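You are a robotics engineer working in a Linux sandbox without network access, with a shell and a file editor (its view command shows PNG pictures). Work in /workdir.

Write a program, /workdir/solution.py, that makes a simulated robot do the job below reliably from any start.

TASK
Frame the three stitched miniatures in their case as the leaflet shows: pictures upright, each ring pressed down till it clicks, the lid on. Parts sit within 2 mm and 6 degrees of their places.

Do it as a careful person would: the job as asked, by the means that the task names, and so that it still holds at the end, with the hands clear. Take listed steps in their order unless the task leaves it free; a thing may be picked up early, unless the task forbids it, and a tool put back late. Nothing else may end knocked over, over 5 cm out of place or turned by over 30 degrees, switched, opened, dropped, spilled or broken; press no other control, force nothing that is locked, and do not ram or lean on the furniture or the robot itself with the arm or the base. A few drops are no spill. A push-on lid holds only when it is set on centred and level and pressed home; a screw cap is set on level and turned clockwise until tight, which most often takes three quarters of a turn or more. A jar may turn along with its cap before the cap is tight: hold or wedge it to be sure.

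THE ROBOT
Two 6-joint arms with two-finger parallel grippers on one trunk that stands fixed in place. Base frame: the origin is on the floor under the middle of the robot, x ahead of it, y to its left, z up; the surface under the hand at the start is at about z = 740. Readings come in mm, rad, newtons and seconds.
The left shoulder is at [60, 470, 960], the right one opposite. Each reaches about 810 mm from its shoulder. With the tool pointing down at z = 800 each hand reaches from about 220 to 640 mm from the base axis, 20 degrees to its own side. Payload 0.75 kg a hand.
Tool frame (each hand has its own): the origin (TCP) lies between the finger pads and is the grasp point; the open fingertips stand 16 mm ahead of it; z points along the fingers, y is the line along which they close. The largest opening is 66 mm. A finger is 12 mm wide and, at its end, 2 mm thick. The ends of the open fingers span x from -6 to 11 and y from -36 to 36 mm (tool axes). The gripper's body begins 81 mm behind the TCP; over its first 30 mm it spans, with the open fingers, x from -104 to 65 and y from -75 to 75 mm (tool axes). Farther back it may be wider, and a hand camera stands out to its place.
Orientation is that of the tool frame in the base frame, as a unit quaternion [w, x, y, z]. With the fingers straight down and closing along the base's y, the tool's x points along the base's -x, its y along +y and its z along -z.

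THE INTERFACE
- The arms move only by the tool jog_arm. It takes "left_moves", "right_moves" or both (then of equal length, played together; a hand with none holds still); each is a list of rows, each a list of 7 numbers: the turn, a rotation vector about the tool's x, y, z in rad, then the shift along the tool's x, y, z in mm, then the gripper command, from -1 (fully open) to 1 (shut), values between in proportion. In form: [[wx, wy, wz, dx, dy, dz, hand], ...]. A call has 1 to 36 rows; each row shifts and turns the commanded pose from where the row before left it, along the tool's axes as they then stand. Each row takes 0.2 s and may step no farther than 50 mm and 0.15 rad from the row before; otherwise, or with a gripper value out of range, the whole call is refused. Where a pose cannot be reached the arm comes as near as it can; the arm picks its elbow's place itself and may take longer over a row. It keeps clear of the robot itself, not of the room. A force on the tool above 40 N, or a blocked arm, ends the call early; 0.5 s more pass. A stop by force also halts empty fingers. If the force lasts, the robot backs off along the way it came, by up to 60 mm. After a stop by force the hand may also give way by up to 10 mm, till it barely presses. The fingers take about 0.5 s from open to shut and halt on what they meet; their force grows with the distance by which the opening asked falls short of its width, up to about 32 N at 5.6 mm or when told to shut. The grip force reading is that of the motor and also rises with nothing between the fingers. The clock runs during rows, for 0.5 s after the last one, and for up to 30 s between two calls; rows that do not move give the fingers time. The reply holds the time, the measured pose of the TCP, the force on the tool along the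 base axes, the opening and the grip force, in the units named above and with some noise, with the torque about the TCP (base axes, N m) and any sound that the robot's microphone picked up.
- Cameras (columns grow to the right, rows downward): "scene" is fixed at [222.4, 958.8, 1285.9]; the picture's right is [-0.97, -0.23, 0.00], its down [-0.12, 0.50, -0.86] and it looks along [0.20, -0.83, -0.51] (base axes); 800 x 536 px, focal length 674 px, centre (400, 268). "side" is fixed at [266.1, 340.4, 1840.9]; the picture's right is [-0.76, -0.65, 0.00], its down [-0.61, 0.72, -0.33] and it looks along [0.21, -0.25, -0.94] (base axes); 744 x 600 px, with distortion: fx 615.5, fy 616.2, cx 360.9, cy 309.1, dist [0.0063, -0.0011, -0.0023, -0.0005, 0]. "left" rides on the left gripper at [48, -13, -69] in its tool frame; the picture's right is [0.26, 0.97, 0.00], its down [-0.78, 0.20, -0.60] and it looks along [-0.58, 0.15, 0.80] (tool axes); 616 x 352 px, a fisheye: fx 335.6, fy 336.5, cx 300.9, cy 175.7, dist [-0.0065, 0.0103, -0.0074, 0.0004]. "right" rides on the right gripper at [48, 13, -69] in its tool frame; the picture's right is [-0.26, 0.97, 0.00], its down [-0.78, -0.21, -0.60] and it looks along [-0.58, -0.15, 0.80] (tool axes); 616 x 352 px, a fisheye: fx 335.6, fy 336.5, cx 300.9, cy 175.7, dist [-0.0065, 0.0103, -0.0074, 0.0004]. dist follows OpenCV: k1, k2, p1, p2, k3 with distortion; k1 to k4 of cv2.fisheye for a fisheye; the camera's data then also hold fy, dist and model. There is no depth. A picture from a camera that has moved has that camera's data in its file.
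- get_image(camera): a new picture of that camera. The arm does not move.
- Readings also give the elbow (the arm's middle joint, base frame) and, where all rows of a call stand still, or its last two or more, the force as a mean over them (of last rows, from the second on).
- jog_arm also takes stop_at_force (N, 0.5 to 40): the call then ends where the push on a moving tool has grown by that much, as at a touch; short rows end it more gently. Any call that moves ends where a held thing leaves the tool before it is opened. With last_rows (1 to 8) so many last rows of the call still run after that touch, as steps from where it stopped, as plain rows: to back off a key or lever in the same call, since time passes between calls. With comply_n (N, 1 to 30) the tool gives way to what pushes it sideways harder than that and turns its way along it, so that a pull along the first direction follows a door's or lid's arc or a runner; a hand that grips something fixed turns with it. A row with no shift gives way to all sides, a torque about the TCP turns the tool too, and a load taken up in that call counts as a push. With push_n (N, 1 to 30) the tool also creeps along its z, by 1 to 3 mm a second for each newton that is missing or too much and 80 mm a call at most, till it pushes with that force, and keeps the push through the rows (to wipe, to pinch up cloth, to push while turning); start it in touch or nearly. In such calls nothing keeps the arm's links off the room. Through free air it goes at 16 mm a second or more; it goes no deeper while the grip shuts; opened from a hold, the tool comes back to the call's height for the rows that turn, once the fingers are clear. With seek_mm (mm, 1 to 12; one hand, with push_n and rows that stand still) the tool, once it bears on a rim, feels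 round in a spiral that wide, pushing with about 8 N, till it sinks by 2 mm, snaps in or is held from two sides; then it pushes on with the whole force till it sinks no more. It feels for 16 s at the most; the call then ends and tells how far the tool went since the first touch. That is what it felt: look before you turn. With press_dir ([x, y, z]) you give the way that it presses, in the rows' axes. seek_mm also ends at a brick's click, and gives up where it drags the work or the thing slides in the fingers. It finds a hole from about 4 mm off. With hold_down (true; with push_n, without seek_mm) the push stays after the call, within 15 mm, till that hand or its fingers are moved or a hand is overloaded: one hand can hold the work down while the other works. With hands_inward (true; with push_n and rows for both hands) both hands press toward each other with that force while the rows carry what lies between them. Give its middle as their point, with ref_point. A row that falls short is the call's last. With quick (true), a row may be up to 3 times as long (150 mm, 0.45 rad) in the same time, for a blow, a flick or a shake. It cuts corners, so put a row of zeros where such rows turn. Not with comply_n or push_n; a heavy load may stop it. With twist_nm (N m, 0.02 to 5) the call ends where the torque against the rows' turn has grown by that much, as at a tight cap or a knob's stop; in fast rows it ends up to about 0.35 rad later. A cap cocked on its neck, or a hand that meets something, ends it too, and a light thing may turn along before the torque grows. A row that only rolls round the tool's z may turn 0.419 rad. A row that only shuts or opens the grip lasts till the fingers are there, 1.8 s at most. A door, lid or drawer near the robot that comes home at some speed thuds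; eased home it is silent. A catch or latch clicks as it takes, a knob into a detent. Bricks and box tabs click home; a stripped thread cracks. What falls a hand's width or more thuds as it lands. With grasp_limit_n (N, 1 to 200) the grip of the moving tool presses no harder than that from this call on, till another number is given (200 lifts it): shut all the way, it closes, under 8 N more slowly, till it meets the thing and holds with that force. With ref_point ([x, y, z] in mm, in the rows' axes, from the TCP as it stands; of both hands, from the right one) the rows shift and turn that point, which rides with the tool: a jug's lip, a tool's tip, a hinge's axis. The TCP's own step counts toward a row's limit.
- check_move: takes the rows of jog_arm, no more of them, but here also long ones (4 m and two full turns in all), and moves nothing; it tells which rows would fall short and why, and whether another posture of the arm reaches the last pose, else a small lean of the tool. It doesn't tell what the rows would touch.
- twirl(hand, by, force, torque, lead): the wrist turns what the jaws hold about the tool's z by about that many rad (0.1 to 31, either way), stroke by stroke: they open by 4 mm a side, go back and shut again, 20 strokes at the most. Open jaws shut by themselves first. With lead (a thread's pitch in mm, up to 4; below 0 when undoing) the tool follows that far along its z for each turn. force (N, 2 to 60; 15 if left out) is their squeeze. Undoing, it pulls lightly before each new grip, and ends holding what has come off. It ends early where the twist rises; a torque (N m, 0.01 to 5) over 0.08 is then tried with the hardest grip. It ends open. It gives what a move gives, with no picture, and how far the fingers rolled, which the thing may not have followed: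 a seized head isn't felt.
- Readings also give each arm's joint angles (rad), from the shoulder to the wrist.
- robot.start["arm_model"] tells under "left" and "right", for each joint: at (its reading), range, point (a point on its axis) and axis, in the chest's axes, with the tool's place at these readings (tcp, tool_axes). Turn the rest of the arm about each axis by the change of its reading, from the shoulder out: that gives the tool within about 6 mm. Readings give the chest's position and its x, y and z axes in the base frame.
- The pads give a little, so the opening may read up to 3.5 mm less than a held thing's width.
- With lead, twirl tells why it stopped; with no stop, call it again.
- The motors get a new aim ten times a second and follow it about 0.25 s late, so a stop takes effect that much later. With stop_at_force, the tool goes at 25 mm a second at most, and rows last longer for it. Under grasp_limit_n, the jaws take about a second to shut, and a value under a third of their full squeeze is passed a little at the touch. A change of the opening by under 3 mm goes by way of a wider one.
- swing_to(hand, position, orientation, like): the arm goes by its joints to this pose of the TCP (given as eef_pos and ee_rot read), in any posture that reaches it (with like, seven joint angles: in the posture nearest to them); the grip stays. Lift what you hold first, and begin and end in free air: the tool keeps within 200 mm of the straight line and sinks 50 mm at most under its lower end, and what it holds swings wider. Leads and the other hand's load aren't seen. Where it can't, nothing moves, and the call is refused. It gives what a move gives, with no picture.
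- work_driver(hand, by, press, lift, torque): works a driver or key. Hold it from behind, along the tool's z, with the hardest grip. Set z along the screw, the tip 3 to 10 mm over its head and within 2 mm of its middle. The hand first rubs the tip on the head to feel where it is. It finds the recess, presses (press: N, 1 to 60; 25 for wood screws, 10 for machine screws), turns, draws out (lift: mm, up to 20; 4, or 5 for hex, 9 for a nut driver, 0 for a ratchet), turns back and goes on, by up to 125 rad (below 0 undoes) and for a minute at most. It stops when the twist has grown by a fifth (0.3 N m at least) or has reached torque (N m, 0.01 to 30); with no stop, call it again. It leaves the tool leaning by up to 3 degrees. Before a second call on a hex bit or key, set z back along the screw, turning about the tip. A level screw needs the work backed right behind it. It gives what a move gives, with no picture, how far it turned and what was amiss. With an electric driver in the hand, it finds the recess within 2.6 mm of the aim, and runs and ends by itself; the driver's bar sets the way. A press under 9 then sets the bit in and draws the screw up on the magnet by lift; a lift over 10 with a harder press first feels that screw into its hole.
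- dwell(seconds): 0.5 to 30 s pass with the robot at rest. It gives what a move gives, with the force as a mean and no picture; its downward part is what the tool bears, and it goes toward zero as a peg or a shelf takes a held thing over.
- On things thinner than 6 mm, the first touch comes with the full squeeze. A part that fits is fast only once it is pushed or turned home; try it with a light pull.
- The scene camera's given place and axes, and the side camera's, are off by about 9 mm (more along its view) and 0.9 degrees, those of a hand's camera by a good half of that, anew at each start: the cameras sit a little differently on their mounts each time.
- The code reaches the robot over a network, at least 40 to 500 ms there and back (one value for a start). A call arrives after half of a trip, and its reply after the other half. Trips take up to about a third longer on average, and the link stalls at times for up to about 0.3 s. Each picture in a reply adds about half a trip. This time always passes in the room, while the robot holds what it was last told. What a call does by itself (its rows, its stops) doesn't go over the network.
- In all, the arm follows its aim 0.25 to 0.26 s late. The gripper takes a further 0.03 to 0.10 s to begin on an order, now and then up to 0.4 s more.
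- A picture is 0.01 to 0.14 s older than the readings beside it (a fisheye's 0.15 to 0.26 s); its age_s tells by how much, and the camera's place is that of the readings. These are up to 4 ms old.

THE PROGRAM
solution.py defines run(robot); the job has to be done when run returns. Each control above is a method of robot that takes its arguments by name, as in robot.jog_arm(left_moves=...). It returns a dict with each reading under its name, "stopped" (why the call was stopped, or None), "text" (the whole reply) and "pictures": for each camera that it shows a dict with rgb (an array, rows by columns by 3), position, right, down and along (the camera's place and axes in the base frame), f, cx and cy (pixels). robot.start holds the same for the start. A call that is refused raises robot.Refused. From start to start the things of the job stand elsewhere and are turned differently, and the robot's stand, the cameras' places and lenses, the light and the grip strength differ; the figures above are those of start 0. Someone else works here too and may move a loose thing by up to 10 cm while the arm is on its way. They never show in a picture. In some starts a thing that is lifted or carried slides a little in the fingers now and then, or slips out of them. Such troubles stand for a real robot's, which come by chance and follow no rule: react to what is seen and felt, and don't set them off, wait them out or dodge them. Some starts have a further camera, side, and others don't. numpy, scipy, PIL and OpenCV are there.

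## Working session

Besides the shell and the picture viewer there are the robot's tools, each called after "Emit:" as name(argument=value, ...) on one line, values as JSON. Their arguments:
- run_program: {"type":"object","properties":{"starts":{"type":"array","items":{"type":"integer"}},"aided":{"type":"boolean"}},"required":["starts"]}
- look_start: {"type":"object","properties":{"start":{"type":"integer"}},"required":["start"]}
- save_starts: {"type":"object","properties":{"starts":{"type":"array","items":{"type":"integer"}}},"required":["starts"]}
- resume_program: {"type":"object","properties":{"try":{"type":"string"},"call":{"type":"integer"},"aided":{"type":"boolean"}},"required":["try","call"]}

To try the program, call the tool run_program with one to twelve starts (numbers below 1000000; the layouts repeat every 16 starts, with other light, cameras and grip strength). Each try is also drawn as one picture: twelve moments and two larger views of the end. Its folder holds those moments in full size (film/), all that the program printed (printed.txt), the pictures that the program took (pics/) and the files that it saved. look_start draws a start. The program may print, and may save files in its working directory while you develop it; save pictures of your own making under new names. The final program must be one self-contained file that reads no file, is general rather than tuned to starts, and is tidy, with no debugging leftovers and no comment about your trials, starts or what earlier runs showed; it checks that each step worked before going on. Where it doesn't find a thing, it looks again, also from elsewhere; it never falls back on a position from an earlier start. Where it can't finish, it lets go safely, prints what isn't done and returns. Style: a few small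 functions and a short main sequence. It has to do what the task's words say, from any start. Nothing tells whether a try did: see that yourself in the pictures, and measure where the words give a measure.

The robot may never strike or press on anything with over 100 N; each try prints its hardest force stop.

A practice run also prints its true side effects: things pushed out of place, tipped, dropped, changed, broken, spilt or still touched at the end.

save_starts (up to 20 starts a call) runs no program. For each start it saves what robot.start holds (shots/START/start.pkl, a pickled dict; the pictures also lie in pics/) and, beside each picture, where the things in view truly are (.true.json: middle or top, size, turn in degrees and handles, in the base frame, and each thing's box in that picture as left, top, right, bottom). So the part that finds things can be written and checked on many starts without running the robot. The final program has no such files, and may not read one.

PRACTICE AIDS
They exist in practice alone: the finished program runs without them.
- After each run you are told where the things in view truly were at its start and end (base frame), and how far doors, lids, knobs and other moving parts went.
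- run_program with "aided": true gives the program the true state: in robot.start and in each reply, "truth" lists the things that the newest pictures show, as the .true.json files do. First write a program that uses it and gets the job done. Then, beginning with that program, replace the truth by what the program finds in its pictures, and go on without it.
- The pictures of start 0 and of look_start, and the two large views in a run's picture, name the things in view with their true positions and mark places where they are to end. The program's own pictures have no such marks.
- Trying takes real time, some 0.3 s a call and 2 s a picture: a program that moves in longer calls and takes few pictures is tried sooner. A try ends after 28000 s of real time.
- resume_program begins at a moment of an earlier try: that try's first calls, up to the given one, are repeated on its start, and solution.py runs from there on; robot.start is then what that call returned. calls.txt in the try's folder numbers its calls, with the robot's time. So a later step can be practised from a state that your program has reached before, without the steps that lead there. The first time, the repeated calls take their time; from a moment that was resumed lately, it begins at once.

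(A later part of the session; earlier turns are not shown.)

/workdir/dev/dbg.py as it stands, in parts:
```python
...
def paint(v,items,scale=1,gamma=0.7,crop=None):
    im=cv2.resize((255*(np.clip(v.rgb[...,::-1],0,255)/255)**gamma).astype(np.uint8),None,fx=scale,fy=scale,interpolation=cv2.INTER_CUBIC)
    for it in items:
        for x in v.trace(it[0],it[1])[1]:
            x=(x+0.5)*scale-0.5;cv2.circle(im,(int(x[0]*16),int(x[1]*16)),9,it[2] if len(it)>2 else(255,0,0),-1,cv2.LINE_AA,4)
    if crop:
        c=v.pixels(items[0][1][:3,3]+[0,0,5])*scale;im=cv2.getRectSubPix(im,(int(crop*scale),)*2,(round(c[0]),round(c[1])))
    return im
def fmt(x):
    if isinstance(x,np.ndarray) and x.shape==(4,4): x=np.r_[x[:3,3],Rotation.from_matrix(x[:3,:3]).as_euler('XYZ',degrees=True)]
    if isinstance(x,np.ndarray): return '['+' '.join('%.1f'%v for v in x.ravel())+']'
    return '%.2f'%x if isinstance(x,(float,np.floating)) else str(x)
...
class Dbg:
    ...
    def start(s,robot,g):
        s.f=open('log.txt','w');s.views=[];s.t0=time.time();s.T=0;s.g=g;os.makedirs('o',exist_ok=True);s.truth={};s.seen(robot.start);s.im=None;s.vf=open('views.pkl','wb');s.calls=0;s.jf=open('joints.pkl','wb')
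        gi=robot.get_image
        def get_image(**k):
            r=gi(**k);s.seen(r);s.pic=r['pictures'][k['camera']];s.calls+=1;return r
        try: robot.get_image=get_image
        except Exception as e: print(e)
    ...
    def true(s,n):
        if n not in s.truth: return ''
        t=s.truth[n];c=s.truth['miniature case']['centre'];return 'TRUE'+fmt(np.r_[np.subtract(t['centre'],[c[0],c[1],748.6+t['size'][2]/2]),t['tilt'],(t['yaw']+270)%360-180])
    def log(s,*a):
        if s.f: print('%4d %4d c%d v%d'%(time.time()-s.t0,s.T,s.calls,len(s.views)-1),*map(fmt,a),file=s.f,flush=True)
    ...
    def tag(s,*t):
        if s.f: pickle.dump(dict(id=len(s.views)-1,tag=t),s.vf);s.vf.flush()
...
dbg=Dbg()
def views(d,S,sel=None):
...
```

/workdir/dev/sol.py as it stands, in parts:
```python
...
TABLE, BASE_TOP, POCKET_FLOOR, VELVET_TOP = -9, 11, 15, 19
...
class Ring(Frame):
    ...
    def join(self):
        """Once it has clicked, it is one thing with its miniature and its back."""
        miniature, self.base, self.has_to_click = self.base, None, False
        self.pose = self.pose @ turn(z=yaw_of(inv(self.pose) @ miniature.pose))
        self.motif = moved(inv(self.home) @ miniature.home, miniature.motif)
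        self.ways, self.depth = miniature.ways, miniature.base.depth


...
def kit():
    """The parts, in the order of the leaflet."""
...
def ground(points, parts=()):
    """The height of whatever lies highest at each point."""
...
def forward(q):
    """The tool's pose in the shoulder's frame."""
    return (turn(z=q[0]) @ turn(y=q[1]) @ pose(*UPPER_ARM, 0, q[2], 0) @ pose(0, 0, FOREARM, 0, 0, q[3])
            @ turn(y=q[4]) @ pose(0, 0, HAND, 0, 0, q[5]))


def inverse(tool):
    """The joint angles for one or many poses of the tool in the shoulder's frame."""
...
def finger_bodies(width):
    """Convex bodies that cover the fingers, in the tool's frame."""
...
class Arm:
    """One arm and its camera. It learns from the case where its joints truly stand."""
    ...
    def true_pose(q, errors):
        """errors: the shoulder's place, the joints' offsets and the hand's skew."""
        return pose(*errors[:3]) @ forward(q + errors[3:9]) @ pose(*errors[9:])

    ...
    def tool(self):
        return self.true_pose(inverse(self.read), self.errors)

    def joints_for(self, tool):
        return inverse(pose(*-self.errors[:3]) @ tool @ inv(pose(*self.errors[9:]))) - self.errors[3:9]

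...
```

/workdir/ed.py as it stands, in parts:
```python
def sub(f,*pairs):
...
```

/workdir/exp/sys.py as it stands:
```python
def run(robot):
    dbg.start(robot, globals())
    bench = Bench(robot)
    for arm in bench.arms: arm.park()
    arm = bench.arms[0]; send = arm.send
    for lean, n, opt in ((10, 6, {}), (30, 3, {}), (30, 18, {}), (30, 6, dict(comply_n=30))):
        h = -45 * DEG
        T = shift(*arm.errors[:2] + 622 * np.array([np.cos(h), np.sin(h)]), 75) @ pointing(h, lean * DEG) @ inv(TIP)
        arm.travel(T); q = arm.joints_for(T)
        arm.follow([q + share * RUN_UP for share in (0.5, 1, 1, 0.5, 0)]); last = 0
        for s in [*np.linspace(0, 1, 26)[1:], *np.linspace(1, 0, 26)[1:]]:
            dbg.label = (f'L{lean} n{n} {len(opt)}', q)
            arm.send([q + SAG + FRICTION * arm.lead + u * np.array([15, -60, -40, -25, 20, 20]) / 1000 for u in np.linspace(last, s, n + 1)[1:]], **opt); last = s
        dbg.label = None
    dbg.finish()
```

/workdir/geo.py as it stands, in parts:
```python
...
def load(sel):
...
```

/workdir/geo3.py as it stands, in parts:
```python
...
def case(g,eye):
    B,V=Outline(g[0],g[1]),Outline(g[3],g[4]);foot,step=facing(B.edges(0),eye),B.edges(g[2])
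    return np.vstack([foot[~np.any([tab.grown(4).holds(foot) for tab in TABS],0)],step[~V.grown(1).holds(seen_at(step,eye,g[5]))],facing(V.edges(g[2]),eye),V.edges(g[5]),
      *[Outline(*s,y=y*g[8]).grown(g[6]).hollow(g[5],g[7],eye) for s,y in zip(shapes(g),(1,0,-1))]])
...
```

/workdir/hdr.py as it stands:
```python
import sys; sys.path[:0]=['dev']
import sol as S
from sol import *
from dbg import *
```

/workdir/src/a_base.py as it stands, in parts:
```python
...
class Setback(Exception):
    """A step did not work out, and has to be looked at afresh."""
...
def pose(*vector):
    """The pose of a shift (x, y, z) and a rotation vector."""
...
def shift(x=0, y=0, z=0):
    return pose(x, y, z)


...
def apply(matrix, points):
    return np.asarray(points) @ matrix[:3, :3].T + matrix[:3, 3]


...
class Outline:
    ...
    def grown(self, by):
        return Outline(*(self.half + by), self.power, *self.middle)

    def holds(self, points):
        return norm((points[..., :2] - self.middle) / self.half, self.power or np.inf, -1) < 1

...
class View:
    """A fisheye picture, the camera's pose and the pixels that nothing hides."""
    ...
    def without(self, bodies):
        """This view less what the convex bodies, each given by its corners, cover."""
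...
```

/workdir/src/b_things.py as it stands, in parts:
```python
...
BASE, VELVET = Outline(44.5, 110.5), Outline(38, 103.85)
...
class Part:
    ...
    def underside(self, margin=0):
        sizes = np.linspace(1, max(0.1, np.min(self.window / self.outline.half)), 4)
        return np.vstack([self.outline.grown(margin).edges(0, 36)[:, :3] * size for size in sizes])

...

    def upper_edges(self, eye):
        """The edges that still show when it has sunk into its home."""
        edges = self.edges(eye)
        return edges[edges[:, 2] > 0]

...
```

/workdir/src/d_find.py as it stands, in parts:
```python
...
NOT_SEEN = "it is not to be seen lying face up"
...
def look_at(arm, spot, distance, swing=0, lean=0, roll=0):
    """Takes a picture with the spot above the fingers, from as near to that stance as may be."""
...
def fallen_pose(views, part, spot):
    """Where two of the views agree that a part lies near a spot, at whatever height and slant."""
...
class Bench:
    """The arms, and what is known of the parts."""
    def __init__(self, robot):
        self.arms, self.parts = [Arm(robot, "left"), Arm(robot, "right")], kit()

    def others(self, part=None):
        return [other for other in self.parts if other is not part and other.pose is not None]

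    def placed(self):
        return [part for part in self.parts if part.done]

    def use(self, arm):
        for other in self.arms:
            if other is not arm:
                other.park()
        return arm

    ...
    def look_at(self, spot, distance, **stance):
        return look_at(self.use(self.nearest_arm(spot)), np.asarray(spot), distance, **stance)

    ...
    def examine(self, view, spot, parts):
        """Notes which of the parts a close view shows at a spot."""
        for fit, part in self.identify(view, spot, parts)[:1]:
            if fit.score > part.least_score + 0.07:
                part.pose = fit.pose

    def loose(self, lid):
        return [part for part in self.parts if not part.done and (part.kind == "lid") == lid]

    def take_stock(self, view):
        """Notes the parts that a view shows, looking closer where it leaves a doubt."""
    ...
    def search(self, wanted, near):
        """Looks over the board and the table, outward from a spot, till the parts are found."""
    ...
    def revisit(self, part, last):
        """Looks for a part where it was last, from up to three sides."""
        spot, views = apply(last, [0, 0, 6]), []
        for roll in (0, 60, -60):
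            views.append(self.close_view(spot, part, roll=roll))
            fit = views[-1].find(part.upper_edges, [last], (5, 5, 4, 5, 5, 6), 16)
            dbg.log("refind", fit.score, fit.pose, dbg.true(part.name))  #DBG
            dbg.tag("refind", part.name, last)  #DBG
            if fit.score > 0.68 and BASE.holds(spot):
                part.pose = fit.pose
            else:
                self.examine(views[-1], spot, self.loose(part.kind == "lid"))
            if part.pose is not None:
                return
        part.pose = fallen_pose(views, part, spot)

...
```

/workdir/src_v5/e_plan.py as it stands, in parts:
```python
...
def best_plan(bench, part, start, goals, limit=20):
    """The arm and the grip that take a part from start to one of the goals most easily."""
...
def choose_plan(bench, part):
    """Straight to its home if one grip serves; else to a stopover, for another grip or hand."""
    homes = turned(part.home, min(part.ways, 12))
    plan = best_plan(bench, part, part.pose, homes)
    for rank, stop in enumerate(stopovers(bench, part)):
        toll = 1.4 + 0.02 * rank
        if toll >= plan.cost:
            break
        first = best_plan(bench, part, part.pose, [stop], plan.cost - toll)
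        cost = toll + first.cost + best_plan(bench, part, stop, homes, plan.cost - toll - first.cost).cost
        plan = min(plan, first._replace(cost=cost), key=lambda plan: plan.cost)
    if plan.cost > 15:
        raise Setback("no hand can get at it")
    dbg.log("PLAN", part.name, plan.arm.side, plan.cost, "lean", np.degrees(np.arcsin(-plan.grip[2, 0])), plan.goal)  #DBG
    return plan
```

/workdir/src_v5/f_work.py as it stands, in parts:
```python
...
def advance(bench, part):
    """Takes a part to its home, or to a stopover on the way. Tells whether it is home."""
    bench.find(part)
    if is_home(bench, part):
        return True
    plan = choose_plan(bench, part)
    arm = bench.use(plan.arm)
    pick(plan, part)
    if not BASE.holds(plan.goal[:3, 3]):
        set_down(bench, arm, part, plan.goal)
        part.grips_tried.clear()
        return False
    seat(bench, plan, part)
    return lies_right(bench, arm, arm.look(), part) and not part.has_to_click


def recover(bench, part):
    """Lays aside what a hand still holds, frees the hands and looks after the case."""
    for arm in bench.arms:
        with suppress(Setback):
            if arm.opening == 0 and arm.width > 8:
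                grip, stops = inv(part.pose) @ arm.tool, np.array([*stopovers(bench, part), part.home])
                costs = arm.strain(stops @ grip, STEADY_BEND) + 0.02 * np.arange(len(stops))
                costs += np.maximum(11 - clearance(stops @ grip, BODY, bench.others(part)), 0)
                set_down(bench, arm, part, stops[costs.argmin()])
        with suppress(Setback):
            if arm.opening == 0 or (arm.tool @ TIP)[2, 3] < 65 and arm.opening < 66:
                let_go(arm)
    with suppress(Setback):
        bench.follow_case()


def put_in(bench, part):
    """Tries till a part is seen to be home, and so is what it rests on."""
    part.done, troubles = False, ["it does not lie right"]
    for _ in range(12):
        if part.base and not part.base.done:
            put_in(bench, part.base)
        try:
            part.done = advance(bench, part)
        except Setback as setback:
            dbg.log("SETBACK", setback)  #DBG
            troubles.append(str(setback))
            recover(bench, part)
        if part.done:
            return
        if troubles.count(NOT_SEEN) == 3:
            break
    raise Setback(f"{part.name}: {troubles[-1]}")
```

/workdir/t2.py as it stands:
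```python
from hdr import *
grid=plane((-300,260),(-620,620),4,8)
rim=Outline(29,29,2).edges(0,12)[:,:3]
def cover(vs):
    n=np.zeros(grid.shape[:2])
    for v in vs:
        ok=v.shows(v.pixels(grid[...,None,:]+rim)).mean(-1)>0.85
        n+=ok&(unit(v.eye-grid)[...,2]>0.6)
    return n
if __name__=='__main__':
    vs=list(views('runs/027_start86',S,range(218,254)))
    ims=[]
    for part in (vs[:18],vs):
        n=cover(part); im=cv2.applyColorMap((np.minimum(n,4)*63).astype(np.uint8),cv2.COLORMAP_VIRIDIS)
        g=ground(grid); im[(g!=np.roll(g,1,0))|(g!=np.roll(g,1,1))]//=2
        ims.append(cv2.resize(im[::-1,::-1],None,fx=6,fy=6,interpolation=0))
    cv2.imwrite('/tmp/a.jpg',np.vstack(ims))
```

View /tmp/a.jpg

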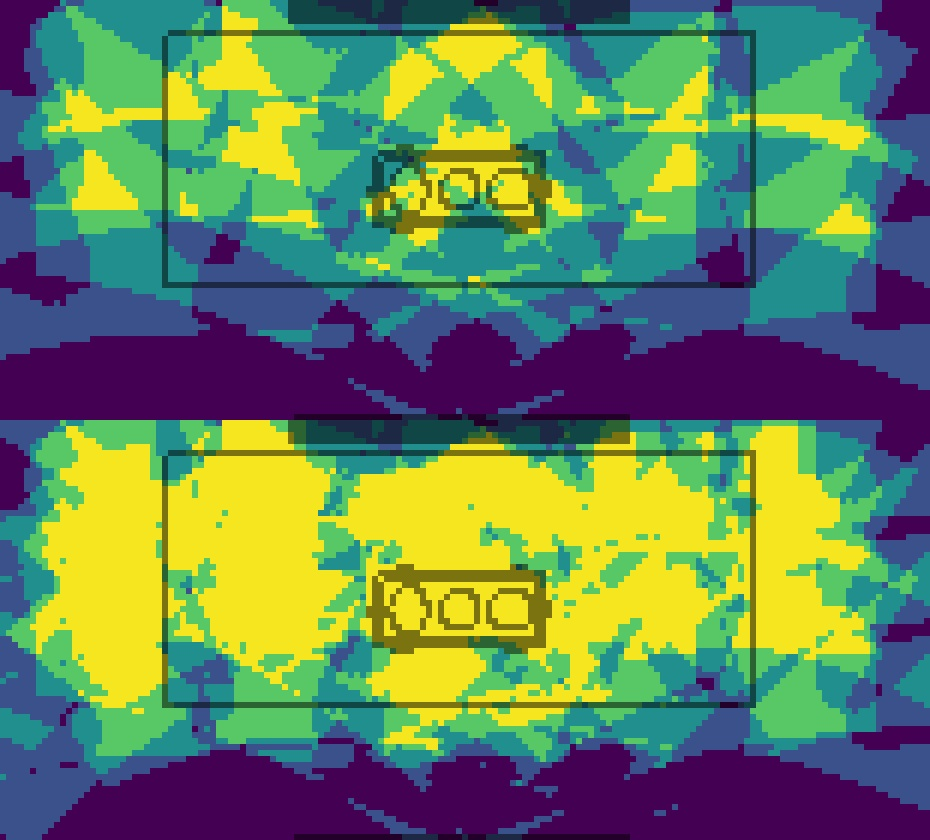

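```bash
cd /workdir; for s in 81 82 91 93; do echo == $s; grep -n -E "DROPPED|SETBACK" runs/027_start$s/log.txt | grep -v "SETBACK dropped" | grep -B1 SETBACK | cut -c1-110; cat runs/027_start$s/printed.txt | grep FAILED; done
```

```text
== 81
499:1458 1107 c539 v165 DROPPED moon 12 24
512:1491 1131 c551 v169 SETBACK it is not where it should be
--
598:1720 1322 c647 v198 DROPPED sampler 3 11
673:1993 1495 c729 v223 SETBACK it is not where it should be
--
811:2607 1845 c869 v270 DROPPED round ring 18 23
864:2958 2096 c972 v310 SETBACK it is not to be seen lying face up
904:3309 2385 c1081 v347 SETBACK it is not to be seen lying face up
944:3575 2656 c1190 v384 SETBACK it is not to be seen lying face up
--
994:3695 2769 c1241 v399 DROPPED square ring 15 23
1037:3828 2866 c1298 v413 SETBACK it is not where it should be
1090:4087 3101 c1401 v453 SETBACK it is not to be seen lying face up
1129:4370 3371 c1510 v490 SETBACK it is not to be seen lying face up
1168:4674 3643 c1619 v527 SETBACK it is not to be seen lying face up
--
1253:4858 3823 c1721 v555 DROPPED lid 12 19
1303:5265 3936 c1770 v572 SETBACK it has slipped in the fingers
1316:5319 3973 c1785 v577 SETBACK it is not where it should be
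1328:5348 3997 c1798 v581 SETBACK it is not where it should be
1345:5389 4037 c1820 v586 SETBACK the fingers missed it
1368:5434 4071 c1841 v593 SETBACK the fingers missed it
1408:5547 4142 c1878 v608 SETBACK it has slipped in the fingers
1452:5721 4257 c1940 v625 SETBACK it has slipped in the fingers
1480:5815 4327 c1978 v635 SETBACK it has slipped in the fingers
1490:5855 4356 c1991 v639 SETBACK it is not where it should be
1523:5934 4415 c2023 v650 SETBACK it has slipped in the fingers
1596:6150 4615 c2134 v680 SETBACK it does not go in
FAILED round ring: it is not to be seen lying face up
FAILED square ring: it is not to be seen lying face up
FAILED lid: it does not go in
== 82
434:1347  949 c434 v141 DROPPED posy 5 27
466:1551 1041 c464 v151 SETBACK it is not where it should be
487:1600 1083 c486 v159 SETBACK it is not where it should be
508:1664 1136 c511 v167 SETBACK it is not where it should be
529:1730 1186 c534 v175 SETBACK it is not where it should be
550:1801 1235 c557 v183 SETBACK it is not where it should be
571:1885 1285 c580 v191 SETBACK it is not where it should be
590:1954 1327 c601 v198 SETBACK it is not where it should be
626:2082 1394 c639 v211 SETBACK it is not where it should be
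647:2144 1433 c662 v219 SETBACK it is not where it should be
--
850:2869 1893 c862 v284 DROPPED round ring 16 20
902:3233 2135 c961 v324 SETBACK it is not to be seen lying face up
941:3480 2362 c1059 v361 SETBACK it is not to be seen lying face up
980:3719 2581 c1157 v398 SETBACK it is not to be seen lying face up
--
1030:3836 2697 c1212 v413 DROPPED square ring 9 12
1075:4013 2819 c1275 v428 SETBACK the sampler does not lie ready for it
1137:4341 2954 c1354 v452 SETBACK the case is not where it was
1210:4830 3144 c1467 v482 SETBACK it does not go in
1254:5078 3269 c1541 v499 SETBACK it has slipped in the fingers
1318:5271 3410 c1611 v520 DROPPED round ring 10 20
1372:5510 3598 c1702 v560 SETBACK it is not to be seen lying face up
1412:5752 3815 c1800 v597 SETBACK it is not to be seen lying face up
1452:5978 4031 c1898 v634 SETBACK it is not to be seen lying face up
1471:6004 4060 c1913 v640 DROPPED lid 10 20
1487:6041 4102 c1937 v645 SETBACK it is not where it should be
FAILED posy: it is not where it should be
FAILED round ring: it is not to be seen lying face up
FAILED round ring: it is not to be seen lying face up
== 91
136: 442  328 c130 v45 DROPPED oval back 0 18
166: 599  437 c165 v53 SETBACK stopped in row 18 (left hand): the held thing left the tool; the commanded pose
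--
435:1402 1112 c449 v138 DROPPED posy 26 27
461:1464 1152 c473 v147 SETBACK the oval back does not lie ready for it
--
722:2421 1744 c736 v233 DROPPED oval ring 17 27
774:2779 1978 c827 v273 SETBACK it is not to be seen lying face up
813:3145 2243 c925 v310 SETBACK it is not to be seen lying face up
852:3424 2503 c1023 v347 SETBACK it is not to be seen lying face up
--
976:3729 2771 c1154 v385 DROPPED square ring 10 36
1049:4167 2968 c1256 v414 SETBACK it does not go in
--
1165:4526 3242 c1397 v452 DROPPED lid 14 20
1181:4608 3291 c1423 v457 SETBACK it is not where it should be
FAILED oval ring: it is not to be seen lying face up
== 93
469:1309 1084 c526 v156 DROPPED moon 18 25
521:1748 1388 c631 v196 SETBACK it is not to be seen lying face up
560:2119 1679 c739 v233 SETBACK it is not to be seen lying face up
599:2480 1960 c848 v270 SETBACK it is not to be seen lying face up
--
915:3491 2691 c1188 v368 DROPPED lid 13 22
939:3553 2745 c1218 v375 SETBACK the fingers missed it
FAILED moon: it is not to be seen lying face up
```

```bash
cd /workdir; p(){ echo == $1; sed -n $2p runs/027_start$1/log.txt | grep -v " gap " | cut -c1-230; }; p 81 811,826; p 81 1037,1052; p 91 722,738;  p 82 436,470; cat > t3.py <<'E'
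from hdr import *
ims=[]
for s,i in ((92,245),(81,272),(81,415),(91,235),(82,143),(82,286),(93,158),(82,522)):
    for v in views(f'runs/027_start{s}',S,[i]):
        im=paint(v,[])[:300,100:500].copy();cv2.putText(im,f'{s} v{i}',(5,20),0,0.6,(0,0,255),2);ims.append(im)
cv2.imwrite('/tmp/a.jpg',np.vstack([np.hstack(ims[i:i+4]) for i in (0,4)]))
E
python3 t3.py
```

```text
== 81
2607 1845 c869 v270 DROPPED round ring 18 23
2607 1845 c869 v270 SETBACK dropped
2616 1852 c875 v271 CASE 0.67 [0.5 -0.2 0.8 -0.0 0.4 0.0]
2620 1855 c877 v272 refind 0.37 [-6.7 -10.4 44.4 -8.7 -4.5 141.5] TRUE[-20.0 -54.0 28.4 20.0 50.0]
2621 1855 c877 v272 identify [-10.7 -19.8 52.2]
2625 1858 c879 v273 refind 0.22 [-16.1 -6.3 52.1 5.7 8.5 141.1] TRUE[-20.0 -54.0 28.4 20.0 50.0]
2625 1858 c879 v273 identify [-10.7 -19.8 52.2]
2631 1863 c881 v274 refind 0.23 [2.1 -11.3 48.3 -0.3 -17.9 141.7] TRUE[-20.0 -54.0 28.4 20.0 50.0]
2632 1863 c881 v274 identify [-10.7 -19.8 52.2]
2633 1863 c881 v274 FALLEN round ring 0.58 [0.3 -0.4 16.1 -0.0 0.9 -0.0] TRUE[-20.0 -54.0 28.4 20.0 50.0]
2634 1863 c881 v274 FALLEN round ring 0.57 [1.0 -0.9 19.2 -6.1 -8.6 -1.3] TRUE[-20.0 -54.0 28.4 20.0 50.0]
2635 1863 c881 v274 FALLEN round ring 0.46 [1.2 3.3 16.2 13.2 -2.7 1.7] TRUE[-20.0 -54.0 28.4 20.0 50.0]
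== 81
3828 2866 c1298 v413 SETBACK it is not where it should be
3834 2869 c1299 v413 NOTE stopped in row 5 (right hand): the held thing left the tool; the commanded pose is now the measured one
3841 2877 c1305 v414 CASE 0.67 [-0.1 -0.7 1.1 -0.1 0.2 -0.1]
3844 2880 c1307 v415 refind 0.42 [-8.0 -82.7 46.4 2.2 2.7 -0.0] TRUE[44.0 -77.0 16.4 35.0 -126.0]
3845 2880 c1307 v415 identify [-5.0 -80.0 52.5]
3848 2883 c1309 v416 refind 0.39 [-6.7 -69.7 44.5 -8.1 5.1 -1.7] TRUE[44.0 -77.0 16.4 35.0 -126.0]
3848 2883 c1309 v416 identify [-5.0 -80.0 52.5]
3853 2889 c1311 v417 refind 0.37 [-3.6 -90.0 50.9 -6.5 1.8 -0.7] TRUE[44.0 -77.0 16.4 35.0 -126.0]
3853 2889 c1311 v417 identify [-5.0 -80.0 52.5]
3857 2889 c1311 v417 FALLEN square ring 0.38 [-2.0 -68.0 23.2 12.6 -3.3 88.5] TRUE[44.0 -77.0 16.4 35.0 -126.0]
3861 2889 c1311 v417 FALLEN square ring 0.49 [-0.8 -67.8 20.1 3.2 -7.2 -0.4] TRUE[44.0 -77.0 16.4 35.0 -126.0]
3864 2889 c1311 v417 FALLEN square ring 0.48 [-0.4 -67.4 14.5 2.8 -0.4 -0.4] TRUE[44.0 -77.0 16.4 35.0 -126.0]
== 91
2421 1744 c736 v233 DROPPED oval ring 17 27
2421 1744 c736 v233 SETBACK dropped
2433 1753 c742 v234 CASE 0.66 [-0.4 -0.4 0.5 0.0 0.0 -0.0]
2439 1758 c744 v235 refind 0.15 [-4.7 -26.2 53.3 -1.8 0.5 6.4] TRUE[16.0 -87.0 28.4 21.0 -172.0]
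2439 1758 c744 v235 identify [4.4 -33.8 67.3]
2445 1762 c746 v236 refind 0.20 [-1.4 -40.7 58.0 -3.8 1.4 6.4] TRUE[16.0 -87.0 28.4 21.0 -172.0]
2445 1762 c746 v236 identify [4.4 -33.8 67.3]
2452 1768 c748 v237 refind 0.33 [1.1 -21.1 56.9 -4.7 -2.3 -0.1] TRUE[16.0 -87.0 28.4 21.0 -172.0]
2452 1768 c748 v237 identify [4.4 -33.8 67.3]
2465 1768 c748 v237 FALLEN oval ring 0.50 [8.6 -1.2 -3.5 -33.4 -11.0 -104.1] TRUE[16.0 -87.0 28.4 21.0 -172.0]
2478 1768 c748 v237 FALLEN oval ring 0.42 [9.4 -5.0 -4.9 -10.9 -13.3 50.1] TRUE[16.0 -87.0 28.4 21.0 -172.0]
2489 1768 c748 v237 FALLEN oval ring 0.63 [-1.9 -9.3 33.4 -10.4 -15.0 114.6] TRUE[16.0 -87.0 28.4 21.0 -172.0]
== 82
1357  958 c440 v142 CASE 0.71 [2.0 0.9 0.8 -0.2 0.4 -0.1]
1361  962 c442 v143 refind 0.21 [12.1 -19.3 64.3 -15.2 28.1 129.2] TRUE[84.0 -16.0 -0.1 180.0 -74.0]
1364  962 c442 v143 identify [25.4 -21.3 72.9]
1369  968 c444 v144 refind 0.16 [23.6 -20.7 67.5 -14.9 28.1 136.3] TRUE[84.0 -16.0 -0.1 180.0 -74.0]
1372  968 c444 v144 identify [25.4 -21.3 72.9]
1378  974 c446 v145 refind 0.21 [12.5 -26.8 67.2 -21.8 31.7 133.6] TRUE[84.0 -16.0 -0.1 180.0 -74.0]
1384  974 c446 v145 identify [25.4 -21.3 72.9]
1417  974 c446 v145 FALLEN posy 0.55 [-8.9 -11.4 63.3 -16.7 30.3 48.2] TRUE[84.0 -16.0 -0.1 180.0 -74.0]
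1453  974 c446 v145 FALLEN posy 0.48 [1.5 1.1 41.3 14.9 45.1 -6.8] TRUE[84.0 -16.0 -0.1 180.0 -74.0]
1494  974 c446 v145 FALLEN posy 0.49 [0.7 -14.7 47.5 -4.6 29.2 20.2] TRUE[84.0 -16.0 -0.1 180.0 -74.0]
1515 1008 c448 v146 identify [89.5 -12.5 6.0] posy 0.51 [88.0 -13.9 -0.6 -0.5 1.1 106.1] TRUE[84.0 -16.0 -0.1 180.0 -74.0] 
1522 1013 c450 v147 identify [89.5 -12.5 6.0] posy 0.55 [87.4 -13.2 0.9 -1.0 2.1 106.0] TRUE[84.0 -16.0 -0.1 180.0 -74.0] 
1525 1013 c450 v147 PLAN posy right 3.94 lean -20.00 [-87.0 40.0 0.0 -0.0 0.0 45.0]
1528 1013 c450 v147 anchored [-0.7 -8.3 0.9 3.7 -4.1 -2.2]
1535 1024 c452 v148 pre 0.51 [86.1 -13.7 1.1 2.6 1.1 105.2] TRUE[84.0 -16.0 -0.1 180.0 -74.0]
1536 1026 c453 v148   settle 1 [0.3 0.1 1.3] [-0.7 -1.7 1.7 2.8 -2.0 -2.0]
1538 1026 c454 v149 over 0.51 [86.8 -14.4 1.5 -1.5 -1.2 106.2] [-0.5 0.1 15.5]
1545 1038 c460 v149   settle 6 [0.5 0.3 -1.0] [-0.5 -1.5 -1.3 -0.2 -0.4 -1.0]
1547 1038 c461 v150 at 0.48 [84.5 -15.1 1.8 -5.2 19.7 101.1] [0.5 0.2 -0.4]
1549 1040 c462 v150 width 46.00 48.00 24.90
1551 1041 c464 v151 SETBACK it is not where it should be
1573 1061 c473 v153 CASE 0.73 [1.8 1.0 0.7 -0.1 0.3 -0.1]
```

View /tmp/a.jpg

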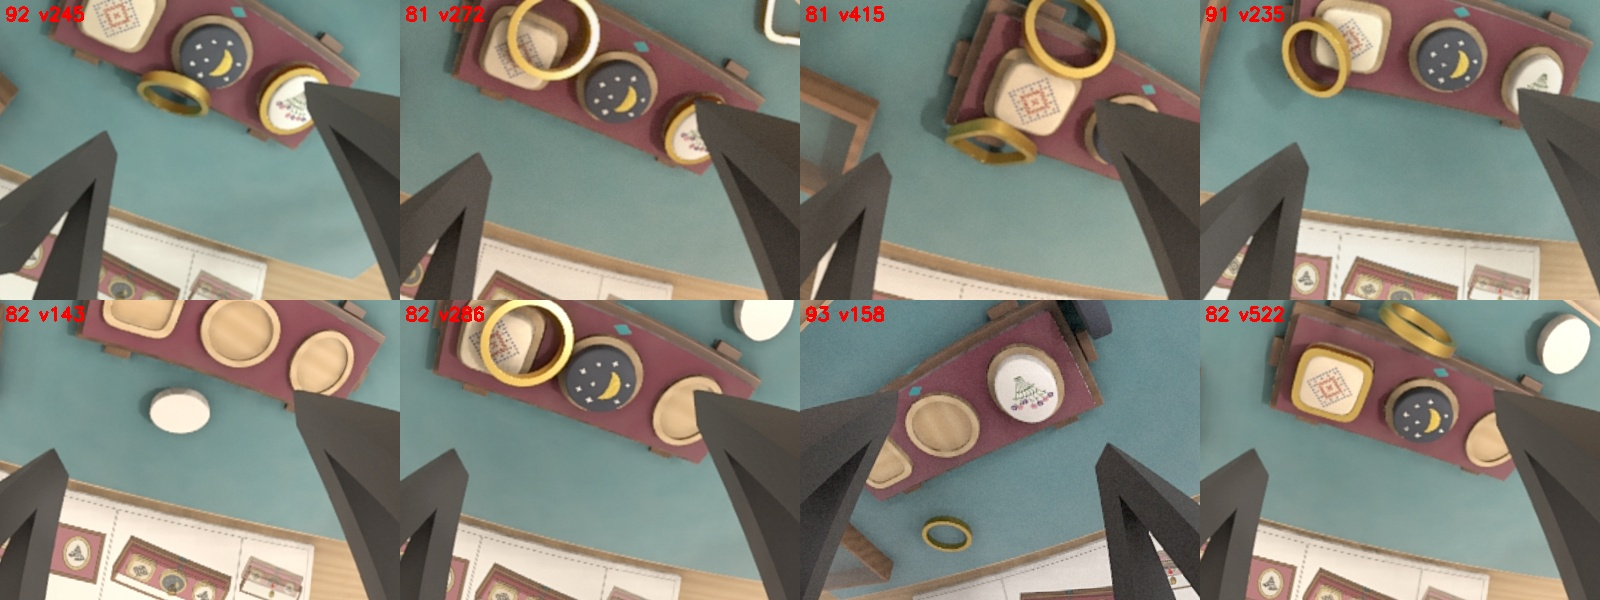

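```bash
cd /workdir; cat > t4.py <<'E'
from hdr import *
import pickle,sys
def hist(d,names):
    last={}
    with open(d+'/views.pkl','rb') as f:
        while 1:
            try: x=pickle.load(f)
            except Exception: break
            if 'tag' in x: continue
            dbg.truth=x['truth']
            for n in names:
                t=dbg.true(n)
                if t!=last.get(n): print(x['id'],n,t);last[n]=t
hist(sys.argv[1],sys.argv[2:])
E
python3 t4.py runs/027_start91 "round back" | tail -8;  sed -n 1165,1230p runs/027_start91/log.txt | grep -v " gap " | cut -c1-230; python3 t4.py runs/027_start82 "moon" | tail -8;
```

```text
372 round back TRUE[0.0 0.0 15.4 0.0 152.0]
373 round back TRUE[1.0 0.0 15.4 0.0 152.0]
374 round back TRUE[0.0 0.0 15.4 0.0 152.0]
402 round back TRUE[1.0 0.0 15.4 0.0 152.0]
404 round back TRUE[0.0 0.0 15.4 0.0 152.0]
457 round back TRUE[-5.0 -1.0 19.4 8.0 149.0]
468 round back TRUE[-4.0 -1.0 19.4 0.0 149.0]
469 round back TRUE[-4.0 -1.0 19.4 1.0 149.0]
4526 3242 c1397 v452 DROPPED lid 14 20
4526 3242 c1397 v452 SETBACK dropped
4536 3251 c1403 v453 CASE 0.51 [-1.4 0.8 0.2 -0.0 0.1 -0.1]
4541 3254 c1405 v454 refind 0.23 [-14.9 -19.8 38.1 -10.3 5.0 3.3] TRUE[4.0 -59.0 24.9 12.0 20.0]
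4542 3254 c1405 v454 identify [-5.0 -16.7 54.6] lid 0.45 [-7.7 -32.2 29.2 10.3 6.4 19.3] TRUE[4.0 -59.0 24.9 12.0 20.0] 
4542 3254 c1405 v454 PLAN lid right 0.30 lean 10.00 [0.0 0.0 11.0 -0.0 0.0 0.0]
4545 3254 c1405 v454 anchored [0.8 -3.3 -18.6 1.1 4.9 -2.0]
4550 3260 c1407 v455 pre 0.37 [-7.4 -31.4 28.8 10.2 6.2 19.2] TRUE[4.0 -59.0 24.9 12.0 20.0]
4567 3273 c1413 v455   settle 6 [1.0 -0.2 0.1] [-0.4 2.6 -0.8 2.4 4.0 -0.0]
4570 3273 c1414 v456 over 0.34 [-6.2 -28.2 27.4 9.4 5.8 18.0] [-2.1 -0.5 16.6]
4605 3291 c1422 v456   settle 8 [5.1 0.2 11.7] [11.4 20.0 16.6 1.5 -1.9 -1.0]
4608 3291 c1423 v457 SETBACK it is not where it should be
4616 3294 c1425 v458 CASE 0.51 [-0.7 0.6 -0.4 0.3 -0.3 0.1]
4619 3297 c1427 v459 refind 0.33 [-5.4 -30.1 26.9 11.5 7.3 18.9] TRUE[8.0 -58.0 20.9 10.0 15.0]
4621 3297 c1427 v459 identify [-5.6 -29.2 33.3] lid 0.55 [2.2 -48.6 21.4 6.8 7.5 14.6] TRUE[8.0 -58.0 20.9 10.0 15.0] 
4622 3297 c1427 v459 PLAN lid right 0.32 lean 10.00 [0.0 0.0 11.0 -0.0 0.0 0.0]
4625 3297 c1427 v459 anchored [0.9 -2.7 -14.1 -0.5 2.3 2.5]
4630 3304 c1429 v460 pre 0.60 [3.5 -54.2 20.8 6.6 7.7 14.6] TRUE[8.0 -58.0 20.9 10.0 15.0]
4645 3321 c1437 v460   settle 8 [-0.9 -0.3 -1.0] [0.5 1.5 1.8 2.4 1.5 -1.5]
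4647 3321 c1438 v461 over 0.59 [3.8 -54.3 20.8 6.7 7.6 14.6] [-2.5 2.1 13.4]
4650 3324 c1439 v461   settle 1 [-1.3 -0.1 -1.3] [-0.9 2.7 -3.3 5.1 4.7 -0.9]
4652 3324 c1440 v462 at 0.61 [3.7 -54.4 20.8 6.6 7.6 14.6] [-1.2 -0.2 -1.5]
4655 3327 c1441 v462 width 14.80 15.40 33.20
4660 3328 c1443 v463 held 0.63 [2.1 0.2 2.8 -0.1 -0.9 -0.2] 14.80
4666 3332 c1445 v464   M seat 0.62 [-4.7 -1.0 11.7 -0.4 1.9 -0.8] p32.2 F [-4.1 -3.7 1.2] case 0.62 [-0.7 1.3 0.6 -0.0 -0.7 1.2] TRUE[-4.0 -1.0 23.9 1.0 0.0]
4679 3342 c1450 v464   settle 5 [0.1 -0.2 0.6] [-1.0 -1.7 -2.1 1.0 2.6 1.4]
4681 3342 c1451 v465   M line_up 0.69 [1.2 0.9 12.4 0.3 -0.8 0.2] p32.2 F [0.4 0.1 2.6] case 0.55 [-0.9 1.2 0.8 -0.0 -0.2 1.1] TRUE[1.0 0.0 24.9 1.0 1.0]
4690 3346 c1454 v466   M enter 0.74 [1.2 0.1 6.6 -0.5 -1.2 0.7] p32.3 F [1.4 1.4 3.2] case 0.47 [-2.7 1.2 0.6 0.6 0.8 0.3] TRUE[0.0 0.0 18.9 0.0 1.0]
4700 3351 c1456 v467   M enter 0.74 [-0.5 -0.0 3.5 1.1 -0.6 -0.8] p32.2 F [-6.3 -5.2 -0.2] case 0.61 [-1.3 1.1 0.6 -0.4 -0.1 1.0] TRUE[-1.0 -1.0 15.9 1.0 0.0]
4704 3354 c1457 v467   home [-0.3 -0.3 2.4] [-2.6 -1.6 2.0]
4708 3356 c1458 v467   press [-0.3 -0.1 1.0] [-3.8 -2.8 3.3]
4712 3358 c1459 v467   press [0.3 0.2 0.4] [-5.5 -4.2 5.1]
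4715 3360 c1460 v467   press [0.6 0.3 0.4] [-1.1 0.6 9.0]
4718 3362 c1461 v467   press [0.8 0.5 0.3] [-1.5 -0.2 11.4]
4722 3364 c1462 v467   press [1.2 0.4 -0.1] [-3.0 -0.3 13.1]
4724 3364 c1463 v468   M press 0.74 [-0.9 -0.0 0.4 1.9 0.4 -0.2] p32.2 F [-3.0 -0.3 13.1] case 0.50 [0.1 0.8 0.3 -1.9 -0.3 0.3] TRUE[0.0 0.0 11.9 0.0 0.0]
4731 3371 c1468 v469 RELEASED lid 0.79 [-1.0 -0.0 0.4 1.4 0.0 -0.1] hi 3.22 TRUE[0.0 0.0 11.9 0.0 0.0]
4731 3371 c1468 v469    FLAT 0.60 269.03 [-0.7 1.7 0.1 0.1 0.1 -0.6]
4734 3375 c1470 v470 refind 0.81 [-1.4 0.9 11.6 -0.1 -0.1 0.1] TRUE[0.0 0.0 11.9 0.0 0.0]
4737 3377 c1472 v471 RELEASED lid 0.80 [-0.2 0.1 0.5 0.5 -0.6 -0.7] hi 1.94 TRUE[0.0 0.0 11.9 0.0 0.0]
4737 3377 c1472 v471    FLAT 0.67 361.28 [-0.2 0.1 0.1 0.1 -0.2 -1.0]
4741 3381 c1474 v472 RELEASED lid 0.82 [-0.7 -0.1 0.5 -0.3 0.4 -1.0] hi 1.25 TRUE[0.0 0.0 11.9 0.0 0.0]
4741 3381 c1474 v472    FLAT 0.80 298.02 [-0.4 -0.3 0.0 -0.1 0.0 -0.9]
4744 3386 c1475 v472 END cpu 678.98
452 moon TRUE[0.0 1.0 19.9 0.0 17.0]
461 moon TRUE[0.0 1.0 19.9 0.0 16.0]
471 moon TRUE[1.0 1.0 19.9 0.0 16.0]
474 moon TRUE[1.0 0.0 19.9 0.0 16.0]
475 moon TRUE[1.0 1.0 19.9 0.0 16.0]
477 moon TRUE[0.0 1.0 19.9 0.0 16.0]
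493 moon TRUE[1.0 1.0 19.9 0.0 16.0]
498 moon TRUE[0.0 1.0 19.9 0.0 16.0]
```

```bash
cd /workdir; nproc; cat > t5.py <<'E'
from hdr import *
from multiprocessing import Pool
C=((92,245,'round ring'),(92,398,'round ring'),(81,272,'round ring'),(81,415,'square ring'),(91,235,'oval ring'),(82,286,'round ring'),(82,522,'round ring'))
def job(c):
    s,i,n=c;t0=time.time()
    vs=list(views(f'runs/027_start{s}',S,[i,i+1,i+2]));dbg.truth=vs[-1].x['truth'];t=dbg.true(n)
    last=[x for x in vs[0].x['tags'] if x[0]=='refind'][0][2]
    tp=np.array(t[5:-1].split(),float);spot=last[:3,3].copy();spot[:2]+=np.round((tp[:2]-spot[:2])/40)*40
    out=[];dbg.log=lambda *a: out.append(' '.join(map(fmt,a)))
    p=[p for p in kit() if p.name==n][0]
    r=fallen_pose(vs,p,spot)
    return '\n'.join(out)+f'\n=> {c} {fmt(spot)} {fmt(r)} {time.time()-t0:.0f}s'
for o in Pool(4).map(job,C): print(o)
E
python3 t5.py
```

```text
2
FALLEN round ring 0.71 [40.1 -6.9 16.6 -0.4 39.8 0.5] TRUE[42.0 -8.0 16.4 40.0 -128.0]
FALLEN round ring 0.68 [39.8 -6.8 16.8 -0.3 40.2 0.4] TRUE[42.0 -8.0 16.4 40.0 -128.0]
FALLEN round ring 0.81 [40.0 -6.7 16.8 -0.0 39.7 0.2] TRUE[42.0 -8.0 16.4 40.0 -128.0]
=> (92, 245, 'round ring') [42.4 -9.4 53.1] [40.1 -6.9 16.6 -0.4 39.8 0.5] 10s
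FALLEN round ring 0.69 [40.6 -5.1 16.1 -0.3 39.2 0.6] TRUE[43.0 -6.0 16.4 39.0 127.0]
FALLEN round ring 0.70 [39.7 -5.2 17.2 0.1 39.7 0.0] TRUE[43.0 -6.0 16.4 39.0 127.0]
FALLEN round ring 0.85 [40.6 -5.1 16.8 -0.0 39.0 0.2] TRUE[43.0 -6.0 16.4 39.0 127.0]
=> (92, 398, 'round ring') [41.8 -13.2 41.1] [40.6 -5.1 16.1 -0.3 39.2 0.6] 10s
FALLEN round ring 0.69 [-16.9 -53.1 23.5 5.5 -17.1 3.4] TRUE[-20.0 -54.0 28.4 20.0 50.0]
FALLEN round ring 0.71 [-18.9 -55.4 26.7 -15.3 -15.0 0.0] TRUE[-20.0 -54.0 28.4 20.0 50.0]
FALLEN round ring 0.80 [-18.8 -55.0 29.6 -11.6 -17.2 -1.0] TRUE[-20.0 -54.0 28.4 20.0 50.0]
=> (81, 272, 'round ring') [-11.1 -59.9 46.2] None 8s
FALLEN square ring 0.75 [40.8 -78.4 17.3 0.2 35.0 150.0] TRUE[44.0 -77.0 16.4 35.0 -126.0]
FALLEN square ring 0.73 [40.5 -77.6 17.6 0.3 35.0 59.0] TRUE[44.0 -77.0 16.4 35.0 -126.0]
FALLEN square ring 0.85 [41.3 -78.0 17.4 0.3 34.8 59.3] TRUE[44.0 -77.0 16.4 35.0 -126.0]
=> (81, 415, 'square ring') [35.0 -80.2 46.5] [40.8 -78.4 17.3 0.2 35.0 150.0] 23s
FALLEN oval ring 0.83 [14.7 -86.2 27.1 17.1 11.5 8.2] TRUE[16.0 -87.0 28.4 21.0 -172.0]
FALLEN oval ring 0.85 [14.3 -86.2 27.0 17.2 11.5 -172.0] TRUE[16.0 -87.0 28.4 21.0 -172.0]
FALLEN oval ring 0.81 [9.8 -90.3 41.8 14.5 1.7 -148.2] TRUE[16.0 -87.0 28.4 21.0 -172.0]
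=> (91, 235, 'oval ring') [4.3 -74.1 61.3] [14.7 -86.2 27.1 17.1 11.5 8.2] 28s
FALLEN round ring 0.82 [-5.4 -51.0 28.1 -18.7 -9.7 -2.7] TRUE[-9.0 -51.0 28.4 21.0 124.0]
FALLEN round ring 0.74 [-5.1 -51.7 27.2 -19.9 -12.8 -5.5] TRUE[-9.0 -51.0 28.4 21.0 124.0]
FALLEN round ring 0.88 [-6.5 -53.3 35.6 -15.1 -13.3 -0.8] TRUE[-9.0 -51.0 28.4 21.0 124.0]
=> (82, 286, 'round ring') [-6.7 -43.0 42.8] [-5.4 -51.0 28.1 -18.7 -9.7 -2.7] 7s
FALLEN round ring 0.41 [-68.2 -34.3 53.8 25.8 56.8 -13.0] TRUE[-59.0 -30.0 22.4 90.0 172.0]
FALLEN round ring 0.29 [-52.3 -36.9 8.6 -3.2 43.6 2.2] TRUE[-59.0 -30.0 22.4 90.0 172.0]
FALLEN round ring 0.29 [-48.3 -45.3 -33.1 -4.3 -52.3 3.1] TRUE[-59.0 -30.0 22.4 90.0 172.0]
=> (82, 522, 'round ring') [-73.0 -34.9 58.0] None 7s
```

```bash
cd /workdir; cp -r src src_v6; cat > e1.py <<'E'
from ed import sub
sub('d_find.py',
'''        spots = sorted(product((-150, 0, 140)…self.take_stock(view)
''',
'''        for xs, ys, distance, swing in (((-150, 0, 140), range(-440, 441, 176), 270, 0),
                                        ((-235, -105, 25, 155), range(-480, 481, 137), 220, 25)):
            for spot in sorted(product(xs, ys, [0]), key=lambda spot: norm(np.subtract(spot, near))):
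                if all(part.pose is not None for part in wanted):
                    return
                with suppress(Setback):
                    view = self.look_at(spot, distance, swing=swing, lean=-6)
                    dbg.tag("survey")  #DBG
                    self.take_stock(view)
''',
'''            if fit.score > part.least_score + 0.07:
''',
'''            if fit.score > (part if fit.pose[2, 3] < 20 else Part).least_score + 0.07:
''',
'for roll in (0, 60, -60):','for roll in (0, 75, -75):',
'''        """Makes sure where a part lies now."""…raise Setback(NOT_SEEN)
''',
'''        """Makes sure where a part lies now: where it was, flat elsewhere, or aslant close by."""
        last, part.pose = part.pose, None
        if last is not None:
            with suppress(Setback):
                self.revisit(part, last)
        near = (part.home if last is None else last)[:3, 3]
        self.search([part], near)
        for by in sorted(product(range(-76, 77, 38), repeat=2), key=norm):
            with suppress(Setback):
                if part.pose is None:
                    self.revisit(part, shift(*near[:2] + by, BASE_TOP))
        if part.pose is None:
            raise Setback(NOT_SEEN)
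''')
sub('f_work.py','troubles.count(NOT_SEEN) == 3','troubles.count(NOT_SEEN) == 2')
E
python3 e1.py; python3 build.py lib; cat ed.py
cat > t6.py <<'E'
from hdr import *
from t2 import cover,grid
import pickle
ims=[]
for s in (0,3):
    class R: start=pickle.load(open(f'shots/{s}/start.pkl','rb'))
    b=Bench(R);vs=[]
    for a in b.arms:
        a.errors[:2]=a.shoulder[:2,3]-([500,0] if s==0 else [535,-20])
    def travel(self,t,height=0): self.read=forward(self.joints_for(t))
    def look(self):
        v=View(R.start['pictures'][self.side],self.tool@self.mount).without(apply(self.tool,x) for x in finger_bodies(66));vs.append(v);return v
    Arm.travel=travel;Arm.look=look;Bench.take_stock=lambda s,v:0
    b.search(b.parts,(0,0,0));print(len(vs))
    n=cover(vs); im=cv2.applyColorMap((np.minimum(n,4)*63).astype(np.uint8),cv2.COLORMAP_VIRIDIS)
    g=ground(grid); im[(g!=np.roll(g,1,0))|(g!=np.roll(g,1,1))]//=2
    ims.append(cv2.resize(im[::-1,::-1],None,fx=5,fy=5,interpolation=0))
cv2.imwrite('/tmp/a.jpg',np.vstack(ims))
E
python3 t6.py
```

```text
undefined set() unused {'_'}
def sub(f,*pairs):
    f='/workdir/src/'+f;s=open(f).read()
    for a,b in zip(pairs[::2],pairs[1::2]):
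        if '…' in a:
            x,y=a.split('…');i=s.index(x);j=s.index(y,i+len(x))+len(y);s=s[:i]+b+s[j:]
        else:
            assert s.count(a)==1,(s.count(a),a);s=s.replace(a,b)
    open(f,'w').write(s)
50
50
```

View /tmp/a.jpg

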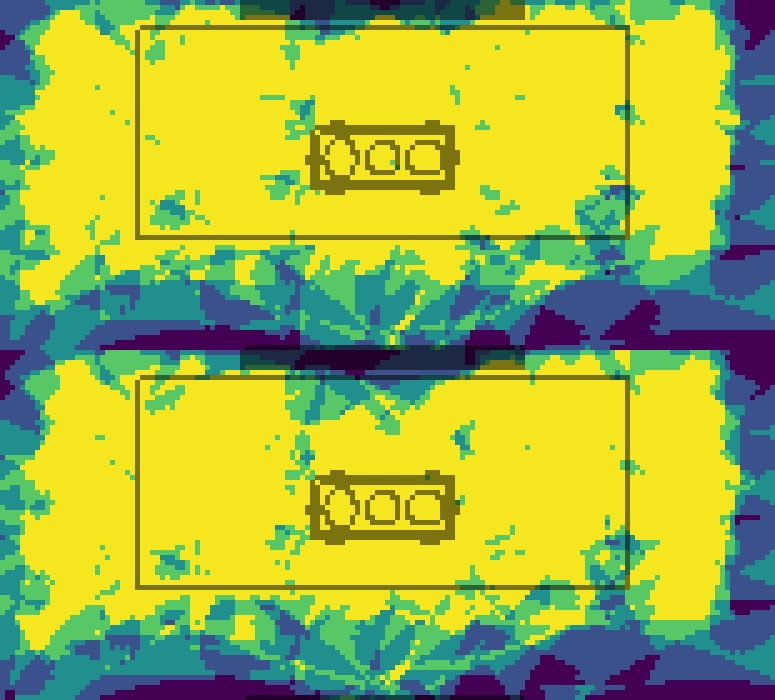

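```bash
cd /workdir; cat > e2.py <<'E'
from ed import sub
sub('d_find.py',
'''[Arm(robot, "left"), Arm(robot, "right")], kit()
''','''[Arm(robot, "left"), Arm(robot, "right")], kit()
        self.jolted = False     # whether a mishap may have shifted what is in the case
''',
'''    def use(self, arm):
''','''    def doubt(self):
        """Has the uppermost part in each pocket looked at again."""
        self.jolted = False
        for part in {tuple(part.home[:2, 3]): part for part in self.placed()}.values():
            part.done = False

    def use(self, arm):
''')
sub('b_things.py',
'''    def upper_edges(self, eye):
        """The edges that still''','''    def over_case(self, margin=0):
        return self.pose is not None and BASE.grown(margin).holds(apply(self.pose, self.underside())).any()

    def upper_edges(self, eye):
        """The edges that still''')
sub('e_plan.py',
'''    """Straight to its home if one grip serves; else to a stopover, for another grip or hand."""
''','''    """Straight to its home; or to a stopover, for another grip or hand or to clear the case."""
''',
'''    plan = best_plan(bench, part, part.pose, homes)
''','''    plan = best_plan(bench, part, part.pose, homes)
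    plan = plan._replace(cost=plan.cost + 6 * bench.jolted)
''')
sub('f_work.py',
'''        return True
    plan = choose_plan(bench, part)
''','''        return True
    if bench.jolted and not part.over_case():
        bench.doubt()
        return False
    plan = choose_plan(bench, part)
''',
'''looks after the case."""
''','''looks after the case."""
    bench.jolted |= part.over_case(20)
''',
'''def put_in(bench, part):…troubles[-1]}")
''','''def put_in(bench, parts):
    """Works on the first of the parts that is not seen to be home, till all of them are."""
    troubles = {part: [] for part in parts}
    while part := next((part for part in parts if not part.done), None):
        if len(troubles[part]) == 20 or troubles[part].count(NOT_SEEN) == 2:
            raise Setback(f"{part.name}: {troubles[part][-1]}")
        try:
            part.done = advance(bench, part)
            if not part.done:
                troubles[part].append("it does not lie right")
        except Setback as setback:
            dbg.log("SETBACK", setback)  #DBG
            troubles[part].append(str(setback))
            recover(bench, part)
''')
sub('z_main.py','''        *contents, lid = bench.parts…put_in(bench, lid)
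''','''        put_in(bench, bench.loose(lid=False))
        bench.doubt()
        put_in(bench, bench.parts)
''')
E
python3 e2.py; python3 build.py lib
cat > exp/drop.py <<'E'
_rng = np.random.default_rng(); _left = {}; _carry = carry; _jog = Arm.jog
def carry(bench, arm, part, goal):
    if _left.setdefault(part.name, {"lid": 2, "ring": 2}.get(part.kind, 0)) > 0 and sys._getframe(1).f_code.co_name == "seat":
        arm.drop = (bench, part, inv(arm.tool) @ part.pose, arm.aim.copy())
    try: _carry(bench, arm, part, goal)
    finally: arm.drop = None
def jog(self, rows):
    if not getattr(self, "drop", None): return _jog(self, rows)
    (bench, part, held, aim), self.drop = self.drop, None
    w = []
    for r in rows:
        aim = aim @ pose(*r[3:6], *r[:3]); at = self.true_pose(inverse(aim), self.errors) @ held
        w.append(0.02 + (np.ptp(ground(apply(at, part.underside()), bench.others(part))) > 6))
    k = _rng.choice(len(rows), p=np.array(w) / sum(w)); _left[part.name] -= 1
    rows = [list(r) for r in rows[:k + 2]]
    for r in rows[k:]: r[6] = max(-1.0, 1 - (self.width + 8) / 33)
    _jog(self, rows + [[0] * 6 + [rows[-1][6]]] * 2 + [[0, 0, 0, 0, 0, -14, rows[-1][6]]] * 1 + [[0] * 6 + [rows[-1][6]]] + [[0] * 6 + [1]] * 3)
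    dbg.log("DROPPED", part.name, k, len(w))
    return "dropped"
Arm.jog = jog
E
python3 build.py exp/drop.py; python3 tplan.py 0
```

```text
undefined set() unused {'_'}
undefined set() unused {'_'}
0 ovb:L0(0.0|2.2,1.1) rob:L20(1.0|0.9,1.2) sqb:L30(2.1|1.2,0.9) pom:L0(0.0|1.6,1.1) mom:L20(0.8|1.0,1.1) sam:L30(2.1|1.6,0.9) ovr:R0(1.8|2.1,1.1)@-165,-80>L0(0.2|1.1,1.1) ror:R35(3.2|1.0,1.6)@-165,-80>L15(0.5|1.2,1.1) sqr:L30(2.3|1.7,0.9) lil:R0(2.4|1.1,1.2)@-185,-80>L15(0.8|1.4,1.1) 6s
```

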